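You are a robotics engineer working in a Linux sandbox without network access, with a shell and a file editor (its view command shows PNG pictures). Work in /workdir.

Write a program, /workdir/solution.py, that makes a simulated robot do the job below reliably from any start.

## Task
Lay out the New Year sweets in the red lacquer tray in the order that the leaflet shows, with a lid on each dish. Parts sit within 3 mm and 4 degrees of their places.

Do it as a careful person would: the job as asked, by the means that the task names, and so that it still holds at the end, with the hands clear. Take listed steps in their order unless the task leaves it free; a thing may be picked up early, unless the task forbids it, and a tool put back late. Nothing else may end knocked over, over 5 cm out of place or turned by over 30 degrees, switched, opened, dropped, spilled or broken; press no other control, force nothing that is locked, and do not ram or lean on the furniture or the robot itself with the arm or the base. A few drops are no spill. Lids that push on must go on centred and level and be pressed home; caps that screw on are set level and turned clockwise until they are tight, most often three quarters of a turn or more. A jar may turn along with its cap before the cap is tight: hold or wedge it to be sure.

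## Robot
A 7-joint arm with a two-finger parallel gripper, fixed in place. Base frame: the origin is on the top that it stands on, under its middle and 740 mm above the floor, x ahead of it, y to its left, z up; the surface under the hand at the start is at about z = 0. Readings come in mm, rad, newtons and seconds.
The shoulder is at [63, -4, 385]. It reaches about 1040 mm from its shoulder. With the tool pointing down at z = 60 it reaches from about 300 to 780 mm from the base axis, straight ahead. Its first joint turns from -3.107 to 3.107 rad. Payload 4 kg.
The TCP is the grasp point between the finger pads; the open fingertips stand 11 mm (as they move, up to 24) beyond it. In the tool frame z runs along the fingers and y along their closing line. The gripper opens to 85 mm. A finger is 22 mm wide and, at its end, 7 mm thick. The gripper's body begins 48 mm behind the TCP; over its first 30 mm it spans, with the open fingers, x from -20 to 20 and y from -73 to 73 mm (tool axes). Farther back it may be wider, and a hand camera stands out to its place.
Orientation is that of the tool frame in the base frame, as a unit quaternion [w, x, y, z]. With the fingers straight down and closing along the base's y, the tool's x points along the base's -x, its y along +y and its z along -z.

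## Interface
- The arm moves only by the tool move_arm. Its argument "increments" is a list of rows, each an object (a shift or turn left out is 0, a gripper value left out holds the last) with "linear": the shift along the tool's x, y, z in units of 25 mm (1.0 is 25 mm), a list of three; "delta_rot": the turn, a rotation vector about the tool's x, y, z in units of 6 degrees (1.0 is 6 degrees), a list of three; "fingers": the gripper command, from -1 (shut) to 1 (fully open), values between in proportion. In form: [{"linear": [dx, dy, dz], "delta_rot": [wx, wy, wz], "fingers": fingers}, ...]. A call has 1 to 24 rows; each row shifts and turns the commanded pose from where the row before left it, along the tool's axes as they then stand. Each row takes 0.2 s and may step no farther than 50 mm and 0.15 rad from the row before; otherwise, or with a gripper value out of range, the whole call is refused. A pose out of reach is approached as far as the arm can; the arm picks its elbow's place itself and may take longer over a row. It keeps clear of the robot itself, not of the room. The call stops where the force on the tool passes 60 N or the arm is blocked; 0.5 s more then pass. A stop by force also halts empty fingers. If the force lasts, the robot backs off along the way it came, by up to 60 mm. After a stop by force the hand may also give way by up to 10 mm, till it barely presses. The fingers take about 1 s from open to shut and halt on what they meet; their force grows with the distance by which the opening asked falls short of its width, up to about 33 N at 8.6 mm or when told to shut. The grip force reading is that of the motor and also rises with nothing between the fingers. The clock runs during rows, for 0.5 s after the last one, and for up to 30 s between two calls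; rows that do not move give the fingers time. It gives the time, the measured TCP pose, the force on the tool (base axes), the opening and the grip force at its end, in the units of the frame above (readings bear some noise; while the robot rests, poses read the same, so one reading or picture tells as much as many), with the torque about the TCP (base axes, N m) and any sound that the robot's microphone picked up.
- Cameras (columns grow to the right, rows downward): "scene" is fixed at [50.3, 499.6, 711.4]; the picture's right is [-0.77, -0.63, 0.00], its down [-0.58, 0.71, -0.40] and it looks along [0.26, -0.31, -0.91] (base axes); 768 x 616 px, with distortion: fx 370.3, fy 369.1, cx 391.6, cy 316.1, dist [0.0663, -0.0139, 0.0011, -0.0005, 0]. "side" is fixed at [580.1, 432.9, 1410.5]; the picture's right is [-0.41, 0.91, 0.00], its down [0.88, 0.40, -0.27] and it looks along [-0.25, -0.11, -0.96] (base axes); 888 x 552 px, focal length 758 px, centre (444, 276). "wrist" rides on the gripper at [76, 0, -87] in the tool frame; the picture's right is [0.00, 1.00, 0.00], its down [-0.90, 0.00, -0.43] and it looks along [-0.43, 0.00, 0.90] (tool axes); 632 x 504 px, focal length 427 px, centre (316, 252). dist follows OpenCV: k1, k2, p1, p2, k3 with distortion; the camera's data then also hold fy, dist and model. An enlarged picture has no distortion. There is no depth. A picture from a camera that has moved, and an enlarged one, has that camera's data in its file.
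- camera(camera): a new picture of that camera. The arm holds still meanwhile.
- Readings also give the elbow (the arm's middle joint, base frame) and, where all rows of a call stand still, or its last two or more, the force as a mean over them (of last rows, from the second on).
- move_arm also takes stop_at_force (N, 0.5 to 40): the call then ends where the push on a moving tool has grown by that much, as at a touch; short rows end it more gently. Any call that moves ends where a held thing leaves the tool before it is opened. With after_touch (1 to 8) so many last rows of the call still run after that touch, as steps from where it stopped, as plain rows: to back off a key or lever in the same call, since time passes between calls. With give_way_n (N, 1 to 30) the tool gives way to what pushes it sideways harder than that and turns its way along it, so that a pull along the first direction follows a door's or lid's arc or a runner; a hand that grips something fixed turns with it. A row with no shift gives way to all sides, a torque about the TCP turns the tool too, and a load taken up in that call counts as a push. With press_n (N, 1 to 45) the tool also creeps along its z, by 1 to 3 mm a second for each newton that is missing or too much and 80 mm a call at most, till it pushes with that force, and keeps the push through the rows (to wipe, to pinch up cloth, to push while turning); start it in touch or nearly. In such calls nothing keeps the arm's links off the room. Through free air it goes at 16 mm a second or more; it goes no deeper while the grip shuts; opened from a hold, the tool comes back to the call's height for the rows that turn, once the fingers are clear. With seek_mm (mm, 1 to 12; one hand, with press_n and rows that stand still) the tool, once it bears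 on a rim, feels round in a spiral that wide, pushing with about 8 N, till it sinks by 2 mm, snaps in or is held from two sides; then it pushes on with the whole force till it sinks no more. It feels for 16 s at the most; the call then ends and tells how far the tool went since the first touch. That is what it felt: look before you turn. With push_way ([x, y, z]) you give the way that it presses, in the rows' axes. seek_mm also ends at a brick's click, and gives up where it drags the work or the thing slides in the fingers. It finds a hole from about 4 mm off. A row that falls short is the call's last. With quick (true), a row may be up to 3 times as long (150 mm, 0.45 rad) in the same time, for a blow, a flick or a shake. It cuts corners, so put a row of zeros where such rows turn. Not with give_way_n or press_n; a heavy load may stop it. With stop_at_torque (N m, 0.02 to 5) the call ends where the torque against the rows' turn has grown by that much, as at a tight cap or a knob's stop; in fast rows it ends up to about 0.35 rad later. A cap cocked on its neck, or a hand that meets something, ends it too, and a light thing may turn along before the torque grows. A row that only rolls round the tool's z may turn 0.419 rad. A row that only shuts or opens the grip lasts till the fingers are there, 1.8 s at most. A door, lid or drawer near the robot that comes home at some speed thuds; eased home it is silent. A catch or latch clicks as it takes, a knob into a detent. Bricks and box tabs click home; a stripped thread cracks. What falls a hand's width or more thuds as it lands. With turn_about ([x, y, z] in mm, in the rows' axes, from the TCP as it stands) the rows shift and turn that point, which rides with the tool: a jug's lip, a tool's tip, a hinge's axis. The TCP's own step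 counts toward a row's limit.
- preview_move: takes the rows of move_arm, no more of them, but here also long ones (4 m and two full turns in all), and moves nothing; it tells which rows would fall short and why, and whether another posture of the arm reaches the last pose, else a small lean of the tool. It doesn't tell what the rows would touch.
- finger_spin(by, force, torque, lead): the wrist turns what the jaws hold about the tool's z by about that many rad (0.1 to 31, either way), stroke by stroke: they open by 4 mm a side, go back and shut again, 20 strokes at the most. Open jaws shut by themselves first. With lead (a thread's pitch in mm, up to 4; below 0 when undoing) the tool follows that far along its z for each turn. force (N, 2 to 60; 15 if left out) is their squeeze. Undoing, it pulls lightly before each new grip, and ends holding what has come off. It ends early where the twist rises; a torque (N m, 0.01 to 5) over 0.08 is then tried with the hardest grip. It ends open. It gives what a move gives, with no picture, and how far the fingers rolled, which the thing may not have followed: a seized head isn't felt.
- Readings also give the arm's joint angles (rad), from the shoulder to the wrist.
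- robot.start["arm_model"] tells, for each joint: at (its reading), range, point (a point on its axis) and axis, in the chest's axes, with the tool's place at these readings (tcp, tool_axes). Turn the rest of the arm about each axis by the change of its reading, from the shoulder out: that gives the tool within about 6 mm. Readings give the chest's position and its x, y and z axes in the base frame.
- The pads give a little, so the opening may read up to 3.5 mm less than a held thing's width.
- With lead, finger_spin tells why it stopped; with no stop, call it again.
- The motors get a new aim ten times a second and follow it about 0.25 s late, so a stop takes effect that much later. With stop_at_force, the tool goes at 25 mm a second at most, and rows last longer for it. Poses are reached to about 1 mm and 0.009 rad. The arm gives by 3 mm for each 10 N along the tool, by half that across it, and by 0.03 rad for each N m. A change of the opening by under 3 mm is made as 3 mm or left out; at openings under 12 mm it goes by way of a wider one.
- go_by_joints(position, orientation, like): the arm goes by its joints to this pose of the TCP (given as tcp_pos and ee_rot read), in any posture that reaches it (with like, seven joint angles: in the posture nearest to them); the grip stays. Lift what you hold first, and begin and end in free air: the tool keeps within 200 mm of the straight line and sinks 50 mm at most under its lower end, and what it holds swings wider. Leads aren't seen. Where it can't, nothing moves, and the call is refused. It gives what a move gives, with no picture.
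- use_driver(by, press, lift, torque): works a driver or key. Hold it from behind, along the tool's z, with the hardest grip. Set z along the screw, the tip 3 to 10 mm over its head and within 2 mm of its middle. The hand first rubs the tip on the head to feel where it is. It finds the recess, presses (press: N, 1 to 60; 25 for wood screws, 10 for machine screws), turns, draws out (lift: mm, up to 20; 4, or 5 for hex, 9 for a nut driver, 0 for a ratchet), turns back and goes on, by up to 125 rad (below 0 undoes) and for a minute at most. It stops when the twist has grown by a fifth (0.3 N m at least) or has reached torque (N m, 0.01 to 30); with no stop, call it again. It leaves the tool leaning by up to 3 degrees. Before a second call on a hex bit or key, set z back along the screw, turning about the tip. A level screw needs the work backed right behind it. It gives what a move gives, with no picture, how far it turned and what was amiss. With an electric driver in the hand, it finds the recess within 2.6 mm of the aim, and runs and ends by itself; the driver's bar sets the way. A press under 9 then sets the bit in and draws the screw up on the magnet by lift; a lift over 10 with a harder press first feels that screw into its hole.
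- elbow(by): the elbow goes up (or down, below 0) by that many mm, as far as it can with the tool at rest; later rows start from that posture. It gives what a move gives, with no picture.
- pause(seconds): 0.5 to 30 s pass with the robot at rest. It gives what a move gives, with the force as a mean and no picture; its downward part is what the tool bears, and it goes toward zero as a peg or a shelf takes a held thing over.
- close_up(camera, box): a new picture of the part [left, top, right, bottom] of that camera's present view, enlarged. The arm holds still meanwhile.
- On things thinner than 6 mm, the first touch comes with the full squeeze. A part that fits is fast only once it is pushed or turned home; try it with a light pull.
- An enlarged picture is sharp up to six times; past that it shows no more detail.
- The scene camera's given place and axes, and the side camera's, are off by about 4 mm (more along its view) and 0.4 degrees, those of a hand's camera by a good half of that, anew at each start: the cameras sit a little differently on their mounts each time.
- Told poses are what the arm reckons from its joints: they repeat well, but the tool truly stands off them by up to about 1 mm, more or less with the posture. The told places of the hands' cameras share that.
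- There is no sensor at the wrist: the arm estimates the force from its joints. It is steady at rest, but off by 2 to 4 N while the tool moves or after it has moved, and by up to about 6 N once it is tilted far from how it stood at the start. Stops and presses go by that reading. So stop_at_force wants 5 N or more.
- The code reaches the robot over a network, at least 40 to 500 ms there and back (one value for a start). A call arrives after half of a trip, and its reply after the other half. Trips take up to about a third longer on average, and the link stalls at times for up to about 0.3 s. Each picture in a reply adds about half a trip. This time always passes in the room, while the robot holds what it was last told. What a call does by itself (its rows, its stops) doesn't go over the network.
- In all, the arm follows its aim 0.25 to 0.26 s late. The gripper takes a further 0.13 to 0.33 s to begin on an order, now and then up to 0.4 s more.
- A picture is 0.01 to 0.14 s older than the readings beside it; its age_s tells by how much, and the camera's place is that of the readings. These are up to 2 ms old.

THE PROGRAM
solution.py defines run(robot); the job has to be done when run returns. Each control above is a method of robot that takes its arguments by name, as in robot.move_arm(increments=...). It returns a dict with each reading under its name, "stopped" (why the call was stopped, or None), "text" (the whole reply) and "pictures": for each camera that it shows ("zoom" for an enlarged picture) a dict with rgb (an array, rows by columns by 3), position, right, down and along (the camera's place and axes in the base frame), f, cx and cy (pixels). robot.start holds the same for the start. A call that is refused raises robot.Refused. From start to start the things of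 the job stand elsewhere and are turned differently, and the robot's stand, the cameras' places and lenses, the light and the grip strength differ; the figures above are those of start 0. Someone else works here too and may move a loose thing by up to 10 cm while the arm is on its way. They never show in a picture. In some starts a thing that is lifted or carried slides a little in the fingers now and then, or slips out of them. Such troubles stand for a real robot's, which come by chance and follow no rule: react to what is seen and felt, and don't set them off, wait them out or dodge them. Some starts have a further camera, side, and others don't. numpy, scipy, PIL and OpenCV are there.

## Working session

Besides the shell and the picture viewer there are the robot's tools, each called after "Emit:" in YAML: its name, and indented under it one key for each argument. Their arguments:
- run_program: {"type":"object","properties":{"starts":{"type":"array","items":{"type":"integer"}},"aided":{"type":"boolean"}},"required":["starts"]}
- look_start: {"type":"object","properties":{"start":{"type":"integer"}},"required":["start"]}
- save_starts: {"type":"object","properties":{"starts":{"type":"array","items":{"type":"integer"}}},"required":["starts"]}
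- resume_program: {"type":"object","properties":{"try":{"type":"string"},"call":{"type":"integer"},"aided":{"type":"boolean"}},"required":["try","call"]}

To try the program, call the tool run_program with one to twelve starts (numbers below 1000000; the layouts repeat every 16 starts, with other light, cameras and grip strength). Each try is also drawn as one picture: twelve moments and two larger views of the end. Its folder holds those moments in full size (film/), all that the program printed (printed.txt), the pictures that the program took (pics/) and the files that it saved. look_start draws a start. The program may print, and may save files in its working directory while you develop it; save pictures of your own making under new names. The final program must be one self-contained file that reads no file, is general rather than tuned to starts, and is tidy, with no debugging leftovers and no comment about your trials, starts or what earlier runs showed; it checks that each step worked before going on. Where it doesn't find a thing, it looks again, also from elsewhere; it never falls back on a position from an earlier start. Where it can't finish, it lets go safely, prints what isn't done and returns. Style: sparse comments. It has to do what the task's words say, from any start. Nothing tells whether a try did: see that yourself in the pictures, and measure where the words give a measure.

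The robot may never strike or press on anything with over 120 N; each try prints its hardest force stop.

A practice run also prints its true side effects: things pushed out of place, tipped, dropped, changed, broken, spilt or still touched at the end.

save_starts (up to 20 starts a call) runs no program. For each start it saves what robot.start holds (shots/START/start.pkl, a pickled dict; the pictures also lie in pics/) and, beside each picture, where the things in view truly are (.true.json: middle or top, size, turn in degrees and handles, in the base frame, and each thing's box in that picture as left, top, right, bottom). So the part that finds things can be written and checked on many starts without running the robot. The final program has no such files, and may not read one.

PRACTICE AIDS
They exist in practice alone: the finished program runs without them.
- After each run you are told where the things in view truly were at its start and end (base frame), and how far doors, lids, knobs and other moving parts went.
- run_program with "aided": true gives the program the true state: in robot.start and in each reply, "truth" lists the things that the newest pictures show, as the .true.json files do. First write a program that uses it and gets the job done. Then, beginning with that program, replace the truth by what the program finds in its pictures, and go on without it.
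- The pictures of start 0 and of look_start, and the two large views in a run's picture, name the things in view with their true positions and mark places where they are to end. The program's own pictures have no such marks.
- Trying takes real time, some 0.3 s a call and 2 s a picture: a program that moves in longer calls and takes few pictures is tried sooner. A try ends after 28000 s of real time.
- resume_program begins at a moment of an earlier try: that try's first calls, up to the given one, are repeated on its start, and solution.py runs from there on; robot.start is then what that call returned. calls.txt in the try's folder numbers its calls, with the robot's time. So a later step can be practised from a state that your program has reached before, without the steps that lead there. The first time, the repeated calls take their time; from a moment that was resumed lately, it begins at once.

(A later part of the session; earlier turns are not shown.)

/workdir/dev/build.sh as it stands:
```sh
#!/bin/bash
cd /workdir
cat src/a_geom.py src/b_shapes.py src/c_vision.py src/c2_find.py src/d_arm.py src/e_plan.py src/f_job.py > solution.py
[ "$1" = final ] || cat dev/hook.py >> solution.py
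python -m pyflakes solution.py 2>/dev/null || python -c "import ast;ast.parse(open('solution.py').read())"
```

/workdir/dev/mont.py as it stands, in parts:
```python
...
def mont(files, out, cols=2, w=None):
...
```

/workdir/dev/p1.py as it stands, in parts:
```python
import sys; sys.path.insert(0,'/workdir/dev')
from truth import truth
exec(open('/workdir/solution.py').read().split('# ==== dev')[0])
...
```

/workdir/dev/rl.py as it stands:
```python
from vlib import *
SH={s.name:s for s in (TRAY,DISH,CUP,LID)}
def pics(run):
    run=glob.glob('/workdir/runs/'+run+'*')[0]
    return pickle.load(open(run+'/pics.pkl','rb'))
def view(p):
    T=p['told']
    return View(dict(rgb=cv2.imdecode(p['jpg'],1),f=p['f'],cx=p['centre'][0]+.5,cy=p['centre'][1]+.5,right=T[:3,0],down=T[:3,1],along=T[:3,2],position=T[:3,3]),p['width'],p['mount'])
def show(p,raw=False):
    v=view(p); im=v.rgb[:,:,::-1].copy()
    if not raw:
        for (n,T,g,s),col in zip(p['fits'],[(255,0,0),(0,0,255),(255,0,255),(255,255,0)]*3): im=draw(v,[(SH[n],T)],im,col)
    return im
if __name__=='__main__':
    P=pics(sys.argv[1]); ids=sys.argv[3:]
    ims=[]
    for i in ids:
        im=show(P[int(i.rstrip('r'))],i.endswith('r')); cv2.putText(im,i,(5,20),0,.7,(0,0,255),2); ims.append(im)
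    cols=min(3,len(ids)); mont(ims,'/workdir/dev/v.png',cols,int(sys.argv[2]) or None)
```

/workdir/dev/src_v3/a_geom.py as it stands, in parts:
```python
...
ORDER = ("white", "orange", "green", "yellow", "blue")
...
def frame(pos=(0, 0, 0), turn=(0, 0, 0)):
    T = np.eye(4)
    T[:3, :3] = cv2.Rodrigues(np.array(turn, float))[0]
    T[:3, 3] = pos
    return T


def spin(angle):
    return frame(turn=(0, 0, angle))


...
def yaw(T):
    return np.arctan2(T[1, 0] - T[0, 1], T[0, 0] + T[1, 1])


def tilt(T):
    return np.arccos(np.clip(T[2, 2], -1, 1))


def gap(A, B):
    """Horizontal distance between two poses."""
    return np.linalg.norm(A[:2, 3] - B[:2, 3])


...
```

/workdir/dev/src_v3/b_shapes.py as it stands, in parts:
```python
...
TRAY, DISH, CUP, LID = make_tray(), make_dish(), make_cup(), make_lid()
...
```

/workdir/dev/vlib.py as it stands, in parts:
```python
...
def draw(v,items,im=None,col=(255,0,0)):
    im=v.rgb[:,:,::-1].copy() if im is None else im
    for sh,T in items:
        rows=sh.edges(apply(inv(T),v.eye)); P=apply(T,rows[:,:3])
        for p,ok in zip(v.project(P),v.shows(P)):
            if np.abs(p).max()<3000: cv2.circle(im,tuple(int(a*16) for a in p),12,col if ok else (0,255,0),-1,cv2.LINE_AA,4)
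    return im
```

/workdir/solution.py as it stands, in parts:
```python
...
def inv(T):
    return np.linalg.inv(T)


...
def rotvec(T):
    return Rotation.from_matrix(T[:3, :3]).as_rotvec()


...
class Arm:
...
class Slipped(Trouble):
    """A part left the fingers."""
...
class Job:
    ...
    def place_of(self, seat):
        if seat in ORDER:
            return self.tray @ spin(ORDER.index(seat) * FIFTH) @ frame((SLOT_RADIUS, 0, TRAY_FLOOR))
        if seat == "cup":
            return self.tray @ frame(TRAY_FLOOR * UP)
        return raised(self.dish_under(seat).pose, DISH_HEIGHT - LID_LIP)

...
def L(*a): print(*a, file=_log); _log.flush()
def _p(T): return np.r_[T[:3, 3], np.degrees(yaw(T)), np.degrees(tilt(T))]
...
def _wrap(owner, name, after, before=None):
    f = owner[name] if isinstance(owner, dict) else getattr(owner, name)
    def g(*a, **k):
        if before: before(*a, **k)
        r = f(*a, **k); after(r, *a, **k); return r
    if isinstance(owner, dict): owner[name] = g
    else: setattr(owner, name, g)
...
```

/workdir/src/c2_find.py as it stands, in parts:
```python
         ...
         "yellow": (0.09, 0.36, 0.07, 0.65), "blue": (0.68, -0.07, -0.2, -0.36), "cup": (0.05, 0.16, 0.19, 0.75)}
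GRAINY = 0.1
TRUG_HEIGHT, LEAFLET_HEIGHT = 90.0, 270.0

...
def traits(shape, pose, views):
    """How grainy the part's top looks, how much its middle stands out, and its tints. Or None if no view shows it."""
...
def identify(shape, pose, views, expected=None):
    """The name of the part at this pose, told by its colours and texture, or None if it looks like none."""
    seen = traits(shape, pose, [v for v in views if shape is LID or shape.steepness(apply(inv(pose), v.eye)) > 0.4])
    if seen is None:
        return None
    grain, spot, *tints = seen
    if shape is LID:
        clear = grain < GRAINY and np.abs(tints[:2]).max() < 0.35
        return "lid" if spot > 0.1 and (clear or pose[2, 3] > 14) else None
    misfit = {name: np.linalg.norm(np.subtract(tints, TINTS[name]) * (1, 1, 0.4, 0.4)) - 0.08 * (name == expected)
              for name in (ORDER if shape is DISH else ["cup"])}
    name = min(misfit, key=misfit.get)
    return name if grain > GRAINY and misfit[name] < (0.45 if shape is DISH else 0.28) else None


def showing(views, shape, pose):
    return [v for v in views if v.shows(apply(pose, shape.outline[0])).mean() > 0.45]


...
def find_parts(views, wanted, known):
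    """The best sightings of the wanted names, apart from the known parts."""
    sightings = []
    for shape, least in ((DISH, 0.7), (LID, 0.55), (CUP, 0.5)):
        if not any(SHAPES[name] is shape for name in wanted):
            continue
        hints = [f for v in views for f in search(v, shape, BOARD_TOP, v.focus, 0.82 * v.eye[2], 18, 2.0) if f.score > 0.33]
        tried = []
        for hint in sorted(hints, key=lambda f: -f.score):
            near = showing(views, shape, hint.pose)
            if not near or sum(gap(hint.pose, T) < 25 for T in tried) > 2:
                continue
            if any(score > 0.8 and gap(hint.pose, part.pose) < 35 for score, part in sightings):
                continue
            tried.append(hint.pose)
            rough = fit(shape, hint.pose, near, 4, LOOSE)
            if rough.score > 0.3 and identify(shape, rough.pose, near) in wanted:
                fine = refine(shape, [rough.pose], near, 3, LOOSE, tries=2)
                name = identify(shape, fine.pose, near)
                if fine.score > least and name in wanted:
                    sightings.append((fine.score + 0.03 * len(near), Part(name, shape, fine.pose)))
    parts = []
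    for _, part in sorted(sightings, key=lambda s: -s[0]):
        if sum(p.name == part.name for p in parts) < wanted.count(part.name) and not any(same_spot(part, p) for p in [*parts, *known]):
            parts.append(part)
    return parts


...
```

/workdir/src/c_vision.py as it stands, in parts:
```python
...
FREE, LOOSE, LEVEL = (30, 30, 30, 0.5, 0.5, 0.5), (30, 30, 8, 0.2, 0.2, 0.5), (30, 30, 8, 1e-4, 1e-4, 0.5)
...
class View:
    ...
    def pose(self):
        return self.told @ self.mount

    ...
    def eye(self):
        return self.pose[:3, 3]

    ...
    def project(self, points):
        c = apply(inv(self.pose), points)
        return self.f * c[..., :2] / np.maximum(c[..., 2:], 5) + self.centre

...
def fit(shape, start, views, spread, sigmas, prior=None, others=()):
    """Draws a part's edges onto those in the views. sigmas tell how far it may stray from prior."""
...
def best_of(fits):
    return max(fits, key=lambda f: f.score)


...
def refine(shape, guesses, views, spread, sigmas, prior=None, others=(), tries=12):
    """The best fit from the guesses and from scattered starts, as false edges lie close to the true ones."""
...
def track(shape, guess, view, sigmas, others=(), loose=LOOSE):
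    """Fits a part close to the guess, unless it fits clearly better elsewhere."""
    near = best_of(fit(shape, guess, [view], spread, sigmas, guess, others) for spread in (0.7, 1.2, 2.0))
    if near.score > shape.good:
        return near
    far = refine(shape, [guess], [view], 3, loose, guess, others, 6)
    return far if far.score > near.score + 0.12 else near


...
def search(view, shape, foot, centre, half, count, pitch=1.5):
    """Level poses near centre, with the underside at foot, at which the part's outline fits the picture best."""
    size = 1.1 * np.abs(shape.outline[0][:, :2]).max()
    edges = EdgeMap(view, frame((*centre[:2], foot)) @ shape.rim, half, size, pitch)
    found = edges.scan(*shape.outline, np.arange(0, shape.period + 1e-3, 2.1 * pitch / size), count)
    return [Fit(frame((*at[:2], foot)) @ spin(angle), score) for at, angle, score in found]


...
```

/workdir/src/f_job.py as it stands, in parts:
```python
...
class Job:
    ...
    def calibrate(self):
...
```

```bash
cd /workdir && grep -H "SURVEY" runs/018_*/log.txt runs/021_*/log.txt | cut -c6-140; grep -H FALLEN runs/021_*/log.txt | cut -c6-120; cd dev; cat > w5.py <<'E'
from rl import *
run=sys.argv[1]; P=pics(run); V=[view(p) for p in P[:13]]
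mount=P[-1]['mount']
for v in V: v.calibrate(mount)
_id=identify
def identify(shape,pose,views,expected=None):
    r=_id(shape,pose,views)
    if shape is not LID and r is None and fit(shape,pose,views,1,LOOSE).score>0.7: print('   none',shape.name,pose[:3,3],traits(shape,pose,views))
    return r
import vlib; vlib.identify=identify
t=time.time(); parts=find_parts(V,list(ORDER)+['cup']+['lid']*5,[])
for p in parts: print(p.name,p.pose[:3,3],round(np.degrees(tilt(p.pose)),1),round(fit(p.shape,p.pose,showing(V,p.shape,p.pose),.5,LOOSE).score,2),traits(p.shape,p.pose,V))
print(time.time()-t)
E
python w5.py 021_start230
```

```text
018_start102/log.txt:SURVEY tray [358.33 -48.73   0.01 109.9    0.  ] mount [ 0.56  0.21  1.64 -0.01  0.02  0.  ] pics 16 cpu 281
018_start103/log.txt:SURVEY tray [313.45 191.9    0.11 176.23   0.  ] mount [-0.11  0.29 -2.3  -0.03  0.01  0.01] pics 38 cpu 652
018_start104/log.txt:SURVEY tray [286.08 263.78   0.   171.63   0.  ] mount [ 1.84 -1.72 -0.78  0.06  0.09  0.01] pics 16 cpu 310
018_start105/log.txt:SURVEY tray [ 319.31  206.69    0.02 -178.85    0.  ] mount [ 0.34 -0.25  2.22  0.01  0.04  0.01] pics 16 cpu 307
018_start96/log.txt:SURVEY tray [307.6  272.16  -0.01 173.54   0.  ] mount [ 1.43  0.85 -0.33 -0.05  0.07  0.01] pics 16 cpu 305
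018_start97/log.txt:SURVEY tray [ 345.29 -115.68    0.01  159.85    0.  ] mount [ 0.23 -0.53  0.53 -0.01  0.02  0.  ] pics 16 cpu 286
018_start98/log.txt:SURVEY tray [ 331.88  265.03   -0.01 -175.25    0.  ] mount [-0.74  1.66 -0.21 -0.09 -0.05 -0.01] pics 16 cpu 311
018_start99/log.txt:SURVEY tray [395.83 -31.4   -0.01 119.93   0.  ] mount [ 1.55  1.28 -0.52 -0.06  0.09  0.02] pics 16 cpu 277
021_start103/log.txt:SURVEY tray [312.99 191.58   0.05 176.14   0.  ] mount [-0.17  0.28 -2.48 -0.03  0.01  0.01] pics 28 cpu 589
021_start217/log.txt:SURVEY tray [ 319.31  206.93    0.06 -178.28    0.  ] mount [-1.21  2.03  2.86 -0.11 -0.04  0.  ] pics 28 cpu 587
021_start218/log.txt:SURVEY tray [ 328.9  -126.26    0.03  128.06    0.  ] mount [ 0.84 -0.11  3.53  0.01  0.03  0.  ] pics 16 cpu 293
021_start219/log.txt:SURVEY tray [ 284.13  190.8     0.06 -173.99    0.  ] mount [-0.04 -2.    5.31  0.07  0.    0.  ] pics 16 cpu 333
021_start221/log.txt:SURVEY tray [287.68 229.6   -0.03 163.35   0.  ] mount [ 1.43  2.76 -2.48 -0.16  0.06  0.  ] pics 16 cpu 349
021_start230/log.txt:SURVEY tray [358.7  -48.27   0.01 109.89   0.  ] mount [ 0.96 -1.96 -0.86  0.06  0.06  0.01] pics 28 cpu 449
021_start233/log.txt:SURVEY tray [ 319.32  206.32    0.01 -178.13    0.  ] mount [-1.65  0.91  1.48 -0.06 -0.07 -0.01] pics 16 cpu 367
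021_start238/log.txt:SURVEY tray [ 337.85 -118.96    0.01  153.2     0.  ] mount [ 0.66 -0.65  0.5  -0.01  0.02 -0.  ] pics 16 cpu 314
021_start218/log.txt:FALLEN green [530.84 -26.04   0.  ] [ 559.79    9.93   35.67 -157.57   90.02] pics 40
   none dish [638.62 281.57   7.66] [ 0.09  0.09  0.13 -0.07 -0.02 -0.05]
   none dish [638.27 281.59   7.62] [ 0.09  0.09  0.13 -0.07 -0.02 -0.05]
   none dish [638.61 281.6    7.64] [ 0.1   0.09  0.13 -0.07 -0.02 -0.05]
yellow [552.91  36.39   8.05] 0.5 0.93 [0.12 0.06 0.09 0.42 0.03 0.43]
lid [ 207.37 -137.49    8.3 ] 1.6 0.78 [0.03 0.21 0.05 0.14 0.07 0.26]
blue [660.81 111.51   9.14] 1.5 0.89 [ 0.25  0.09  0.6  -0.03 -0.13 -0.29]
orange [762.13 188.83   7.4 ] 1.6 0.93 [0.2  0.17 0.5  0.82 0.36 0.42]
lid [ 144.3  -219.24    7.02] 0.7 0.75 [0.03 0.2  0.05 0.14 0.12 0.27]
lid [  61.52 -259.82    6.96] 0.6 0.8 [0.03 0.19 0.05 0.13 0.1  0.28]
green [557.76 208.26   8.39] 0.7 0.7 [ 0.15  0.09 -0.12  0.28 -0.16  0.15]
lid [ 300.09 -257.45    7.85] 0.9 0.63 [0.02 0.19 0.04 0.13 0.07 0.32]
lid [ 235.8  -317.65    7.36] 2.1 0.65 [0.02 0.18 0.04 0.13 0.09 0.3 ]
cup [503.82 130.06   0.8 ] 2.8 0.59 [0.25 0.15 0.06 0.19 0.22 0.55]
52.27098250389099
```

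```bash
cd /workdir/dev && (python w5.py 021_start103 > /tmp/a.txt &  python w5.py 021_start217 > /tmp/b.txt; wait); cat /tmp/a.txt /tmp/b.txt
```

```text
yellow [387.69 411.1    9.31] 0.2 0.97 [0.14 0.06 0.1  0.42 0.04 0.53]
orange [408.02 607.46   6.16] 0.6 0.91 [0.27 0.19 0.5  0.86 0.4  0.43]
lid [247.5   16.99  12.09] 0.6 0.76 [0.05 0.25 0.02 0.09 0.08 0.22]
blue [386.6  497.22   8.59] 3.1 0.81 [ 0.3   0.12  0.55 -0.03 -0.13 -0.27]
white [249.58 635.43   8.63] 10.7 0.84 [ 0.13  0.19  0.21 -0.08 -0.03 -0.03]
lid [ 388.2  -198.67    9.15] 0.5 0.69 [0.03 0.3  0.04 0.09 0.11 0.26]
lid [ 388.15 -110.87    9.8 ] 1.5 0.64 [0.03 0.26 0.05 0.11 0.06 0.31]
cup [284.5  405.31   1.95] 2.4 0.69 [0.27 0.15 0.06 0.18 0.21 0.65]
lid [356.79  -4.07   9.03] 4.2 0.66 [0.03 0.27 0.04 0.1  0.1  0.28]
lid [ 243.14 -157.16   11.91] 0.2 0.65 [0.03 0.25 0.05 0.11 0.02 0.22]
66.5598394870758
yellow [386.19 414.98   8.82] 0.3 0.98 [0.15 0.06 0.1  0.37 0.07 0.49]
lid [207.76 -11.49   8.8 ] 0.3 0.7 [0.04 0.27 0.01 0.09 0.07 0.16]
white [285.47 621.08   9.31] 0.7 0.88 [ 0.11  0.11  0.14 -0.07  0.01 -0.02]
blue [386.95 500.46   7.85] 4.1 0.78 [ 0.29  0.1   0.54 -0.05 -0.13 -0.3 ]
lid [ 389.81 -111.99    8.2 ] 1.2 0.65 [0.04 0.29 0.06 0.11 0.1  0.31]
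lid [393.69   7.19   8.12] 0.9 0.62 [0.05 0.25 0.03 0.1  0.1  0.25]
lid [ 390.35 -199.75    8.38] 1.2 0.62 [0.04 0.33 0.04 0.1  0.11 0.27]
orange [388.08 589.22   9.43] 2.0 0.75 [0.21 0.15 0.5  0.68 0.42 0.42]
lid [ 263.98 -154.66    9.01] 1.4 0.62 [0.03 0.28 0.05 0.11 0.08 0.28]
cup [263.15 387.24   1.97] 3.0 0.6 [0.28 0.15 0.06 0.17 0.18 0.52]
70.23215889930725
```

```bash
cd /workdir/dev && cat > w6.py <<'E'
from rl import *
run=sys.argv[1]; P=pics(run); V=[view(p) for p in P[:13]]
for v in V: v.calibrate(P[-1]['mount'])
T=frame((float(sys.argv[2]),float(sys.argv[3]),8))@spin(np.radians(float(sys.argv[4])))
near=showing(V,DISH,T); print([V.index(v) for v in near])
ims=[]
f=refine(DISH,[T],near,2,LOOSE); print('from truth',f.pose[:3,3],f.score,[round(fit(DISH,f.pose,[v],.5,(.01,)*3+(1e-4,)*3).score,2) for v in near])
for v in V:
    for h in search(v,DISH,8,v.focus,0.82*v.eye[2],18,2.0):
        if gap(h.pose,T)<30:
            r=fit(DISH,h.pose,near,4,LOOSE); fine=refine(DISH,[r.pose],near,3,LOOSE,tries=2)
            print(V.index(v),round(h.score,2),h.pose[:3,3],round(np.degrees(yaw(h.pose))),'rough',round(r.score,2),identify(DISH,r.pose,near),'fine',fine.pose[:3,3],round(fine.score,2))
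for v in near:
    c=v.project(T[:3,3][None]+(0,0,25))[0].astype(int); im=draw(v,[(DISH,f.pose)]); 
    for m in (v.rgb[:,:,::-1],im): ims.append(cv2.resize(cv2.getRectSubPix(np.ascontiguousarray(m),(120,120),tuple(c.astype(float))),None,fx=3,fy=3,interpolation=cv2.INTER_CUBIC))
mont(ims,'/workdir/dev/v.png',4,None)
E
python w6.py 021_start217 254 506 -91;  python w6.py 021_start103 255 500 -90
```

```text
[0, 1, 2, 3]
from truth [254.94 499.45   5.52] 0.6616665 [np.float32(0.72), np.float32(0.55), np.float32(0.67), np.float32(0.74)]
0 0.68 [252.49 504.77   8.  ] -92 rough 0.63 green fine [253.8  499.35   5.57] 0.67
0 0.35 [224.49 502.77   8.  ] 50 rough 0.28 green fine [229.65 507.53   7.06] 0.41
1 0.67 [253.51 504.06   8.  ] -92 rough 0.63 green fine [253.81 499.36   5.56] 0.67
2 0.68 [255.55 503.18   8.  ] -92 rough 0.63 green fine [253.79 499.36   5.56] 0.67
3 0.41 [266.86 487.75   8.  ] -92 rough 0.33 green fine [264.84 489.97   4.08] 0.36
3 0.39 [256.86 503.75   8.  ] -92 rough 0.63 green fine [253.78 499.33   5.94] 0.67
[0, 1, 2, 3]
from truth [253.99 498.62   8.24] 0.81351584 [np.float32(0.54), np.float32(0.89), np.float32(0.92), np.float32(0.89)]
0 0.68 [251.66 496.88   8.  ] -92 rough 0.63 green fine [253.47 492.7    7.53] 0.67
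1 0.7 [254.07 497.27   8.  ] -92 rough 0.63 green fine [253.46 492.7    7.56] 0.67
2 0.71 [254.48 497.25   8.  ] -92 rough 0.62 green fine [253.47 492.71   7.54] 0.67
3 0.56 [255.33 498.65   8.  ] -87 rough 0.82 green fine [254.02 498.29   8.39] 0.81
```

View /workdir/dev/v.png

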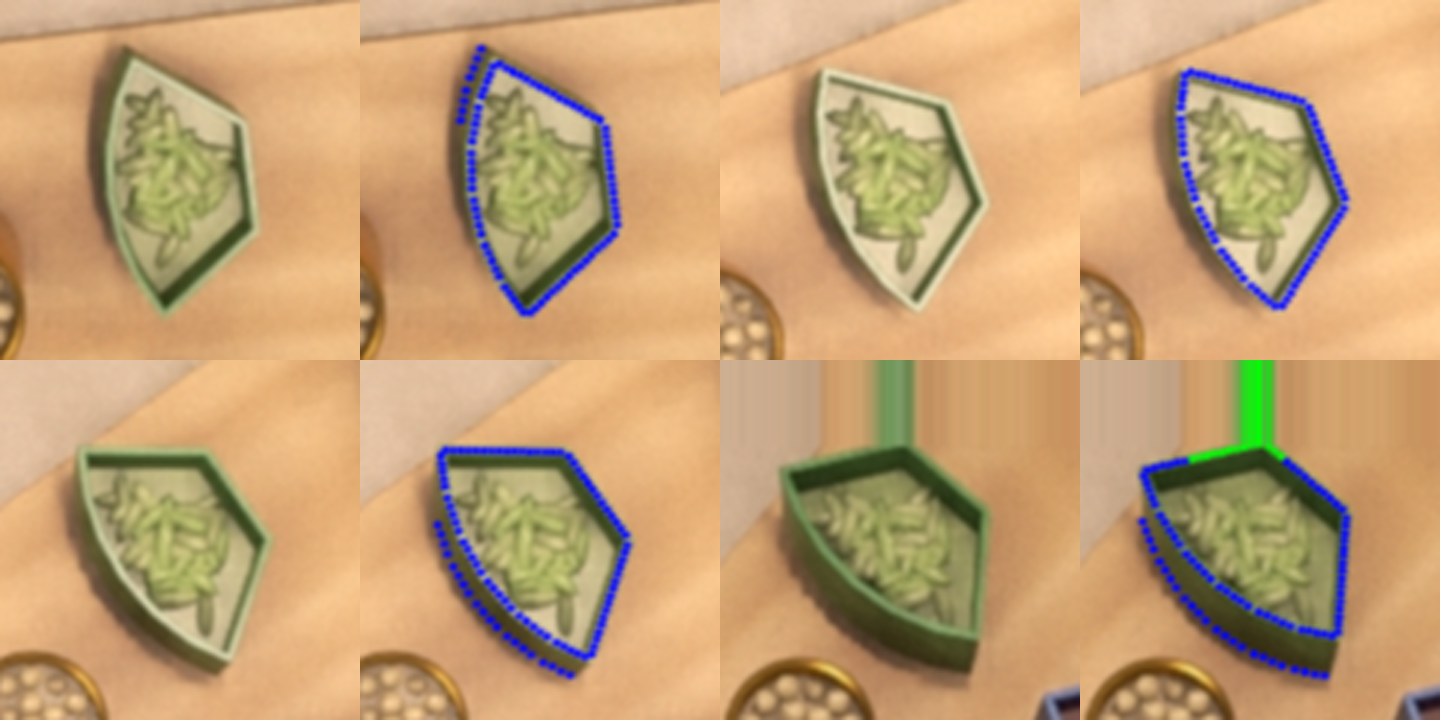

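```bash
cd /workdir && python - <<'E'
p='src/c2_find.py'; s=open(p).read()
old='''                fine = refine(shape, [rough.pose], near, 3, LOOSE, tries=2)
'''
new='''                level = refine(shape, [hint.pose], near, 2, LEVEL, tries=1)
                fine = best_of([level, refine(shape, [rough.pose], near, 3, LOOSE, tries=2)])
'''
assert old in s; s=s.replace(old,new)
s=s.replace("GRAINY = 0.1\n","GRAINY = 0.07\n").replace("clear = grain < GRAINY and","clear = grain < 1.5 * GRAINY and")
open(p,'w').write(s)
p='src/c_vision.py'; s=open(p).read()
old='''    return far if far.score > near.score + 0.12 else near
'''
new='''    # A tray cannot turn on the spot: that would be a false match of its few dividers in view.
    return far if far.score > near.score + 0.12 and (shape is not TRAY or gap(far.pose, near.pose) > 2) else near
'''
assert old in s; s=s.replace(old,new)
open(p,'w').write(s)
E
cd dev; cat > w7.py <<'E'
from rl import *
import re
for run in sys.argv[1:]:
    P=pics(run); V=[view(p) for p in P[:13]]
    for v in V: v.calibrate(P[-1]['mount'])
    t=time.time(); parts=find_parts(V,list(ORDER)+['cup']+['lid']*5,[])
    print(run,len(parts),'%.0fs'%(time.time()-t),*[f"{p.name[0]}{fit(p.shape,p.pose,showing(V,p.shape,p.pose),.5,(.01,)*3+(1e-4,)*3).score:.2f}/z{p.pose[2,3]:.0f}/t{np.degrees(tilt(p.pose)):.0f}" for p in sorted(parts,key=lambda p:p.name)],flush=True)
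E
R=($(ls ../runs | grep -E "^(018|021)")); (python w7.py ${R[@]:0:8} > /tmp/a.txt & python w7.py ${R[@]:8} > /tmp/b.txt; wait) ; cat /tmp/a.txt /tmp/b.txt
```

```text
Still running in the background as job /tmp/bash_jobs.1000/3559762813f2 (pid 5958).
```

```bash
cat /tmp/a.txt /tmp/b.txt | cut -c1-230
```

```text
018_start102 11 65s b0.98/z8/t0 c0.74/z7/t0 g0.91/z8/t0 l0.81/z7/t0 l0.74/z7/t0 l0.71/z7/t0 l0.80/z8/t0 l0.81/z8/t1 o1.00/z9/t0 w0.89/z7/t1 y1.00/z8/t0
018_start103 11 74s b0.92/z8/t0 c0.69/z1/t3 g0.84/z8/t0 l0.75/z12/t1 l0.69/z9/t1 l0.69/z11/t0 l0.63/z10/t1 l0.63/z12/t0 o0.99/z6/t1 w0.86/z8/t11 y0.98/z9/t0
018_start104 11 89s b1.00/z7/t0 c0.59/z3/t15 g0.95/z7/t1 l0.80/z8/t1 l0.74/z7/t1 l0.73/z8/t0 l0.69/z8/t1 l0.68/z7/t1 o1.00/z5/t0 w0.95/z6/t10 y1.00/z7/t0
018_start105 11 89s b0.97/z9/t0 c0.61/z7/t2 g0.90/z9/t0 l0.63/z10/t2 l0.62/z10/t0 l0.58/z13/t3 l0.63/z10/t2 l0.66/z12/t1 o0.99/z8/t0 w0.91/z6/t0 y0.90/z10/t0
018_start96 11 64s b0.91/z6/t0 c0.70/z5/t4 g0.89/z5/t1 l0.74/z6/t0 l0.71/z6/t0 l0.76/z7/t0 l0.68/z8/t1 l0.67/z7/t1 o1.00/z6/t0 w0.94/z8/t0 y1.00/z7/t0
018_start97 11 58s b0.94/z11/t0 c0.65/z10/t0 g0.94/z10/t0 l0.79/z8/t0 l0.82/z10/t0 l0.78/z7/t0 l0.84/z6/t1 l0.70/z9/t9 o0.90/z9/t0 w0.87/z8/t2 y0.93/z9/t0
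018_start98 11 82s b0.98/z7/t1 c0.63/z5/t14 g0.94/z7/t1 l0.80/z7/t0 l0.73/z5/t10 l0.72/z6/t1 l0.69/z6/t1 l0.69/z8/t0 o0.91/z7/t11 w0.94/z8/t0 y0.99/z8/t0
018_start99 11 66s b0.96/z8/t1 c0.74/z6/t1 g0.88/z7/t0 l0.88/z8/t0 l0.74/z9/t1 l0.71/z9/t0 l0.65/z9/t1 l0.71/z8/t0 o1.00/z7/t0 w0.85/z8/t10 y0.99/z8/t0
021_start103 11 77s b0.91/z8/t0 c0.69/z2/t2 g0.84/z8/t0 l0.77/z12/t1 l0.69/z9/t0 l0.65/z10/t1 l0.66/z9/t4 l0.66/z12/t0 o0.90/z6/t1 w0.85/z9/t11 y0.98/z9/t0
021_start217 11 91s b0.83/z8/t0 c0.62/z2/t3 g0.73/z6/t0 l0.71/z9/t0 l0.65/z8/t1 l0.63/z8/t1 l0.66/z8/t1 l0.63/z9/t1 o0.79/z8/t0 w0.90/z9/t1 y0.98/z9/t0
021_start218 11 57s b0.99/z6/t0 c0.71/z5/t1 g0.90/z6/t0 l0.83/z6/t2 l0.90/z6/t1 l0.77/z6/t0 l0.85/z5/t0 l0.75/z6/t2 o1.00/z7/t0 w0.94/z4/t9 y1.00/z6/t1
021_start219 11 70s b0.97/z9/t0 c0.65/z2/t2 g0.84/z7/t0 l0.77/z10/t0 l0.74/z9/t1 l0.73/z10/t0 l0.67/z9/t1 l0.66/z9/t1 o0.90/z9/t0 w0.86/z8/t8 y1.00/z9/t0
021_start221 11 73s b0.97/z8/t1 c0.73/z6/t1 g0.97/z8/t0 l0.83/z8/t0 l0.73/z8/t1 l0.74/z8/t1 l0.69/z8/t0 l0.68/z8/t1 o1.00/z7/t0 w0.98/z8/t1 y0.99/z8/t1
021_start230 11 51s b0.90/z9/t2 c0.61/z1/t3 g0.70/z8/t1 l0.79/z8/t2 l0.77/z7/t0 l0.82/z7/t1 l0.64/z8/t0 l0.65/z7/t2 o0.94/z7/t2 w0.86/z8/t1 y0.95/z8/t0
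021_start233 11 91s b0.97/z9/t1 c0.71/z9/t0 g0.96/z8/t0 l0.72/z10/t1 l0.65/z9/t1 l0.67/z9/t2 l0.61/z8/t2 l0.60/z8/t0 o0.99/z9/t0 w0.91/z8/t0 y0.95/z8/t0
021_start238 11 59s b0.99/z7/t0 c0.61/z7/t0 g0.87/z8/t0 l0.81/z6/t2 l0.85/z6/t1 l0.76/z6/t0 l0.79/z6/t2 l0.80/z6/t0 o0.98/z7/t0 w0.86/z7/t0 y0.96/z8/t0
```

```bash
cd /workdir && sed -i 's/((DISH, 0.7), (LID, 0.55), (CUP, 0.5))/((DISH, 0.66), (LID, 0.55), (CUP, 0.5))/' src/c2_find.py && cat > dev/chaos3.py <<'E'

# ==== dev: drops parts on purpose near and over the tray
import random
_rnd = random.Random(); _job = []; _goal = [None]; _done = set()
_wrap(Job, '__init__', lambda r, job, robot: _job.append(job))
def _arm_drop(job, seat):
    _goal[0] = None
    if seat not in _done and _rnd.random() < 0.4 and len(_done) < 4:
        _done.add(seat); _goal[0] = (job.place_of(seat), _rnd.uniform(5, 130))
_wrap(Job, 'set_down', lambda *a, **k: None, _arm_drop)
_plain = Arm.follow
def _chaotic(arm, poses, **o):
    job = _job[0]
    if not job.held or _goal[0] is None: return _plain(arm, poses, **o)
    near = [i for i, T in enumerate(poses) if gap(T @ job.in_hand, _goal[0][0]) < _goal[0][1]]
    if not near: return _plain(arm, poses, **o)
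    k = near[0]; _goal[0] = None
    if k > 16:
        _plain(arm, poses[:k - 6]); poses = poses[k - 6:]; k = 6
    keep = arm.opening; rows = []; at = arm.aim; wide = min(85, job.grasp.width + 12)
    for i, T in enumerate((poses + [poses[-1]] * 8)[:k + 5]):
        step = inv(at) @ T; at = T
        rows.append({"linear": (step[:3, 3] / 25).tolist(), "delta_rot": (rotvec(step) / np.radians(6)).tolist(), "fingers": (keep if i < k - 2 else wide) / 42.5 - 1})
    arm.reply = arm.robot.move_arm(increments=rows); arm.aim = arm.pose
    L('DROP', job.held.name, _p(arm.pose @ job.in_hand), 'in tray', _p(inv(job.tray) @ arm.pose @ job.in_hand))
    arm.opening = wide
    job.held.pose, job.held = arm.pose @ job.in_hand, None
    raise Slipped('dropped on purpose')
Arm.follow = _chaotic
E
dev/build.sh; cat dev/chaos3.py >> solution.py
```

```text
(no output)
```

Emit:
run_program:
  starts: [60,61,62,63,58,59]
  aided: true

```text
start 60: the program ran to its end; ended at 913 s after 461 calls; force stops 0; side effects: none; picture: runs/022_start60/film.png
truly, at the start (base frame, mm): red lacquer tray middle [326.0, 281.0, 10.0], turned 80.0 degrees; white sweet dish middle [226.0, 665.0, 25.0], turned 139.0 degrees; clear petal lid middle [445.0, 36.0, 20.0], turned 126.0 degrees; orange sweet dish middle [402.0, 643.0, 25.0], turned -93.0 degrees; clear petal lid middle [389.0, -62.0, 20.0], turned -90.0 degrees; green sweet dish middle [264.0, 562.0, 25.0], turned -93.0 degrees; clear petal lid middle [389.0, -150.0, 20.0], turned -90.0 degrees; yellow sweet dish middle [393.0, 467.0, 25.0], turned -93.0 degrees; clear petal lid middle [274.0, 52.0, 20.0], turned -10.0 degrees; blue sweet dish middle [397.0, 555.0, 25.0], turned -93.0 degrees; clear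 petal lid middle [272.0, -105.0, 20.0], turned 145.0 degrees; gold lotus seed cup middle [224.0, 478.0, 39.0], turned -37.0 degrees; dish lid board middle [322.0, -62.0, 4.0], turned -90.0 degrees
truly, at the end (base frame, mm): red lacquer tray middle [326.0, 282.0, 10.0], turned 80.0 degrees; white sweet dish middle [270.0, 253.0, 27.0], turned -153.0 degrees; clear petal lid middle [356.0, 338.0, 50.0], turned 63.0 degrees; orange sweet dish middle [336.0, 220.0, 27.0], turned -82.0 degrees; clear petal lid middle [390.0, 271.0, 50.0], turned -10.0 degrees; green sweet dish middle [389.0, 271.0, 27.0], turned -10.0 degrees; clear petal lid middle [270.0, 253.0, 50.0], turned -154.0 degrees; yellow sweet dish middle [356.0, 338.0, 27.0], turned 62.0 degrees; clear petal lid middle [337.0, 221.0, 50.0], turned -82.0 degrees; blue sweet dish middle [283.0, 328.0, 27.0], turned 134.0 degrees; clear petal lid middle [283.0, 328.0, 50.0], turned 134.0 degrees; gold lotus seed cup middle [327.0, 282.0, 41.0], turned -57.0 degrees; sweet tray leaflet middle [575.0, 420.0, 133.0], turned -90.0 degrees; sweet dish board middle [331.0, 558.0, 4.0], turned -93.0 degrees; dish lid board middle [322.0, -62.0, 4.0], turned -90.0 degrees
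Trying again: dropped on purpose
Trying again: the white dish slipped out of the fingers
Trying again: dropped on purpose
Trying again: dropped on purpose
Trying again: dropped on purpose
All is in place.

start 61: the program ran to its end; ended at 794 s after 430 calls; force stops 0; side effects: none; picture: runs/022_start61/film.png
truly, at the start (base frame, mm): red lacquer tray middle [288.0, 229.0, 10.0], turned -107.0 degrees; white sweet dish middle [207.0, 653.0, 25.0], turned -174.0 degrees; clear petal lid middle [389.0, 26.0, 20.0], turned -90.0 degrees; orange sweet dish middle [378.0, 665.0, 25.0], turned 172.0 degrees; clear petal lid middle [374.0, -65.0, 20.0], turned 72.0 degrees; green sweet dish middle [245.0, 542.0, 25.0], turned -91.0 degrees; clear petal lid middle [389.0, -150.0, 20.0], turned -90.0 degrees; yellow sweet dish middle [358.0, 427.0, 25.0], turned 147.0 degrees; clear petal lid middle [255.0, 26.0, 20.0], turned -90.0 degrees; blue sweet dish middle [379.0, 539.0, 25.0], turned -91.0 degrees; clear petal lid middle [204.0, -122.0, 20.0], turned -175.0 degrees; gold lotus seed cup middle [207.0, 429.0, 39.0], turned -14.0 degrees; sweet dish board middle [312.0, 540.0, 4.0], turned -91.0 degrees
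truly, at the end (base frame, mm): red lacquer tray middle [288.0, 229.0, 10.0], turned -107.0 degrees; white sweet dish middle [228.0, 248.0, 27.0], turned 163.0 degrees; clear petal lid middle [229.0, 248.0, 50.0], turned 163.0 degrees; orange sweet dish middle [253.0, 178.0, 27.0], turned -125.0 degrees; clear petal lid middle [288.0, 292.0, 50.0], turned 92.0 degrees; green sweet dish middle [326.0, 178.0, 27.0], turned -54.0 degrees; clear petal lid middle [253.0, 177.0, 50.0], turned -125.0 degrees; yellow sweet dish middle [348.0, 251.0, 27.0], turned 19.0 degrees; clear petal lid middle [326.0, 178.0, 50.0], turned -54.0 degrees; blue sweet dish middle [288.0, 293.0, 27.0], turned 92.0 degrees; clear petal lid middle [349.0, 250.0, 50.0], turned 18.0 degrees; gold lotus seed cup middle [288.0, 230.0, 41.0], turned -38.0 degrees; dish lid board middle [322.0, -62.0, 4.0], turned -90.0 degrees; sweet tray leaflet middle [558.0, 463.0, 133.0], turned -90.0 degrees; sweet dish board middle [312.0, 540.0, 4.0], turned -91.0 degrees
Trying again: dropped on purpose
Trying again: dropped on purpose
Trying again: the blue dish slipped out of the fingers
Trying again: dropped on purpose
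All is in place.

start 62: the program ran to its end; ended at 887 s after 467 calls; force stops 0; side effects: none; picture: runs/022_start62/film.png
truly, at the start (base frame, mm): red lacquer tray middle [339.0, -119.0, 10.0], turned -117.0 degrees; white sweet dish middle [539.0, 219.0, 25.0], turned -159.0 degrees; clear petal lid middle [240.0, -315.0, 20.0], turned 172.0 degrees; orange sweet dish middle [649.0, 134.0, 25.0], turned 39.0 degrees; clear petal lid middle [161.0, -390.0, 20.0], turned -135.0 degrees; green sweet dish middle [482.0, 142.0, 25.0], turned -138.0 degrees; clear petal lid middle [98.0, -452.0, 20.0], turned -135.0 degrees; yellow sweet dish middle [505.0, -17.0, 25.0], turned -138.0 degrees; clear petal lid middle [128.0, -233.0, 20.0], turned -135.0 degrees; blue sweet dish middle [571.0, 42.0, 25.0], turned -138.0 degrees; clear petal lid middle [10.0, -339.0, 20.0], turned -124.0 degrees; gold lotus seed cup middle [399.0, 85.0, 39.0], turned -116.0 degrees; sweet dish board middle [527.0, 92.0, 4.0], turned -138.0 degrees; sweet tray leaflet middle [698.0, -118.0, 133.0], turned -135.0 degrees
truly, at the end (base frame, mm): red lacquer tray middle [339.0, -119.0, 10.0], turned -117.0 degrees; white sweet dish middle [282.0, -90.0, 27.0], turned 153.0 degrees; clear petal lid middle [282.0, -90.0, 50.0], turned 153.0 degrees; orange sweet dish middle [293.0, -162.0, 27.0], turned -135.0 degrees; clear petal lid middle [401.0, -109.0, 50.0], turned 9.0 degrees; green sweet dish middle [367.0, -175.0, 27.0], turned -63.0 degrees; clear petal lid middle [293.0, -162.0, 50.0], turned -134.0 degrees; yellow sweet dish middle [401.0, -108.0, 27.0], turned 9.0 degrees; clear petal lid middle [368.0, -176.0, 50.0], turned -63.0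 degrees; blue sweet dish middle [349.0, -56.0, 27.0], turned 81.0 degrees; clear petal lid middle [350.0, -56.0, 50.0], turned 81.0 degrees; gold lotus seed cup middle [339.0, -119.0, 41.0], turned -158.0 degrees; sweet dish board middle [527.0, 92.0, 4.0], turned -138.0 degrees; sweet tray leaflet middle [699.0, -118.0, 133.0], turned -135.0 degrees; dish lid board middle [113.0, -342.0, 4.0], turned -135.0 degrees
Trying again: dropped on purpose
Trying again: dropped on purpose
Trying again: dropped on purpose
Trying again: dropped on purpose
All is in place.

start 63: the program ran to its end; ended at 1008 s after 512 calls; force stops 0; side effects: none; picture: runs/022_start63/film.png
truly, at the start (base frame, mm): red lacquer tray middle [238.0, 218.0, 10.0], turned -2.0 degrees; white sweet dish middle [171.0, 603.0, 25.0], turned -128.0 degrees; clear petal lid middle [383.0, 24.0, 20.0], turned 60.0 degrees; orange sweet dish middle [341.0, 612.0, 25.0], turned -123.0 degrees; clear petal lid middle [310.0, -93.0, 20.0], turned -96.0 degrees; green sweet dish middle [236.0, 474.0, 25.0], turned 176.0 degrees; clear petal lid middle [285.0, -184.0, 20.0], turned 90.0 degrees; yellow sweet dish middle [379.0, 404.0, 25.0], turned -3.0 degrees; clear petal lid middle [194.0, -4.0, 20.0], turned -91.0 degrees; blue sweet dish middle [348.0, 505.0, 25.0], turned -91.0 degrees; clear petal lid middle [192.0, -92.0, 20.0], turned -91.0 degrees; gold lotus seed cup middle [143.0, 424.0, 37.0], turned -170.0 degrees; sweet dish board middle [281.0, 507.0, 4.0], turned -91.0 degrees; sweet tray leaflet middle [525.0, 370.0, 133.0], turned -90.0 degrees
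truly, at the end (base frame, mm): red lacquer tray middle [238.0, 218.0, 10.0], turned -2.0 degrees; white sweet dish middle [177.0, 200.0, 27.0], turned -163.0 degrees; clear petal lid middle [177.0, 200.0, 50.0], turned -163.0 degrees; orange sweet dish middle [237.0, 156.0, 27.0], turned -92.0 degrees; clear petal lid middle [300.0, 197.0, 50.0], turned -20.0 degrees; green sweet dish middle [299.0, 196.0, 27.0], turned -20.0 degrees; clear petal lid middle [203.0, 271.0, 50.0], turned 122.0 degrees; yellow sweet dish middle [278.0, 268.0, 27.0], turned 53.0 degrees; clear petal lid middle [237.0, 155.0, 50.0], turned -91.0 degrees; blue sweet dish middle [203.0, 271.0, 27.0], turned 122.0 degrees; clear petal lid middle [278.0, 268.0, 50.0], turned 52.0 degrees; gold lotus seed cup middle [239.0, 218.0, 41.0], turned 76.0 degrees; sweet tray leaflet middle [525.0, 370.0, 133.0], turned -90.0 degrees; sweet dish board middle [281.0, 507.0, 4.0], turned -91.0 degrees; dish lid board middle [259.0, -93.0, 4.0], turned -91.0 degrees
Trying again: the green dish slipped out of the fingers
Trying again: the green dish slipped out of the fingers
Trying again: dropped on purpose
Trying again: dropped on purpose
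Trying again: the blue dish slipped out of the fingers
Trying again: dropped on purpose
Trying again: dropped on purpose
All is in place.

start 58: the program ran to its end; ended at 819 s after 422 calls; force stops 0; side effects: none; picture: runs/022_start58/film.png
truly, at the start (base frame, mm): red lacquer tray middle [328.0, -127.0, 10.0], turned -142.0 degrees; white sweet dish middle [552.0, 287.0, 22.0], turned -154.0 degrees; clear petal lid middle [212.0, -288.0, 20.0], turned -37.0 degrees; orange sweet dish middle [690.0, 85.0, 25.0], turned 130.0 degrees; clear petal lid middle [136.0, -367.0, 20.0], turned 52.0 degrees; green sweet dish middle [499.0, 138.0, 25.0], turned -135.0 degrees; clear petal lid middle [98.0, -452.0, 20.0], turned -135.0 degrees; yellow sweet dish middle [501.0, -30.0, 25.0], turned 36.0 degrees; clear petal lid middle [128.0, -233.0, 20.0], turned -135.0 degrees; blue sweet dish middle [593.0, 43.0, 25.0], turned -135.0 degrees; clear petal lid middle [45.0, -281.0, 20.0], turned -125.0 degrees; gold lotus seed cup middle [436.0, 76.0, 39.0], turned -135.0 degrees; sweet dish board middle [546.0, 91.0, 4.0], turned -135.0 degrees; sweet tray leaflet middle [633.0, -180.0, 133.0], turned -135.0 degrees
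truly, at the end (base frame, mm): red lacquer tray middle [329.0, -127.0, 10.0], turned -142.0 degrees; white sweet dish middle [291.0, -77.0, 27.0], turned 128.0 degrees; clear petal lid middle [365.0, -74.0, 50.0], turned 56.0 degrees; orange sweet dish middle [269.0, -148.0, 27.0], turned -160.0 degrees; clear petal lid middle [333.0, -190.0, 50.0], turned -88.0 degrees; green sweet dish middle [332.0, -189.0, 27.0], turned -88.0 degrees; clear petal lid middle [292.0, -77.0, 50.0], turned 128.0 degrees; yellow sweet dish middle [389.0, -144.0, 27.0], turned -16.0 degrees; clear petal lid middle [390.0, -143.0, 50.0], turned -16.0 degrees; blue sweet dish middle [365.0, -74.0, 27.0], turned 56.0 degrees; clear petal lid middle [270.0, -148.0, 50.0], turned -160.0 degrees; gold lotus seed cup middle [329.0, -127.0, 41.0], turned -172.0 degrees; sweet tray leaflet middle [633.0, -180.0, 133.0], turned -135.0 degrees; sweet dish board middle [546.0, 91.0, 4.0], turned -135.0 degrees; dish lid board middle [113.0, -342.0, 4.0], turned -135.0 degrees
Trying again: dropped on purpose
Trying again: dropped on purpose
Trying again: dropped on purpose
All is in place.

start 59: the program ran to its end; ended at 699 s after 399 calls; force stops 0; side effects: none; picture: runs/022_start59/film.png
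truly, at the start (base frame, mm): red lacquer tray middle [284.0, 190.0, 10.0], turned 60.0 degrees; white sweet dish middle [279.0, 639.0, 24.0], turned 5.0 degrees; clear petal lid middle [389.0, -24.0, 20.0], turned -90.0 degrees; orange sweet dish middle [389.0, 588.0, 25.0], turned -90.0 degrees; clear petal lid middle [389.0, -112.0, 20.0], turned -90.0 degrees; green sweet dish middle [266.0, 527.0, 25.0], turned -93.0 degrees; clear petal lid middle [389.0, -200.0, 20.0], turned -90.0 degrees; yellow sweet dish middle [408.0, 377.0, 25.0], turned 82.0 degrees; clear petal lid middle [245.0, -14.0, 20.0], turned 105.0 degrees; blue sweet dish middle [389.0, 500.0, 25.0], turned -90.0 degrees; clear petal lid middle [232.0, -110.0, 20.0], turned -96.0 degrees; gold lotus seed cup middle [287.0, 407.0, 39.0], turned -173.0 degrees; dish lid board middle [322.0, -112.0, 4.0], turned -90.0 degrees
truly, at the end (base frame, mm): red lacquer tray middle [284.0, 190.0, 10.0], turned 60.0 degrees; white sweet dish middle [220.0, 183.0, 27.0], turned -174.0 degrees; clear petal lid middle [271.0, 128.0, 50.0], turned -102.0 degrees; orange sweet dish middle [271.0, 127.0, 27.0], turned -102.0 degrees; clear petal lid middle [330.0, 232.0, 50.0], turned 42.0 degrees; green sweet dish middle [337.0, 158.0, 27.0], turned -30.0 degrees; clear petal lid middle [337.0, 158.0, 50.0], turned -30.0 degrees; yellow sweet dish middle [331.0, 233.0, 27.0], turned 42.0 degrees; clear petal lid middle [220.0, 182.0, 50.0], turned -174.0 degrees; blue sweet dish middle [257.0, 246.0, 27.0], turned 114.0 degrees; clear petal lid middle [257.0, 246.0, 50.0], turned 114.0 degrees; gold lotus seed cup middle [284.0, 190.0, 41.0], turned 163.0 degrees; sweet tray leaflet middle [575.0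, 367.0, 133.0], turned -90.0 degrees; sweet dish board middle [322.0, 500.0, 4.0], turned -90.0 degrees; dish lid board middle [322.0, -112.0, 4.0], turned -90.0 degrees
Trying again: dropped on purpose
Trying again: dropped on purpose
Trying again: dropped on purpose
All is in place.
```

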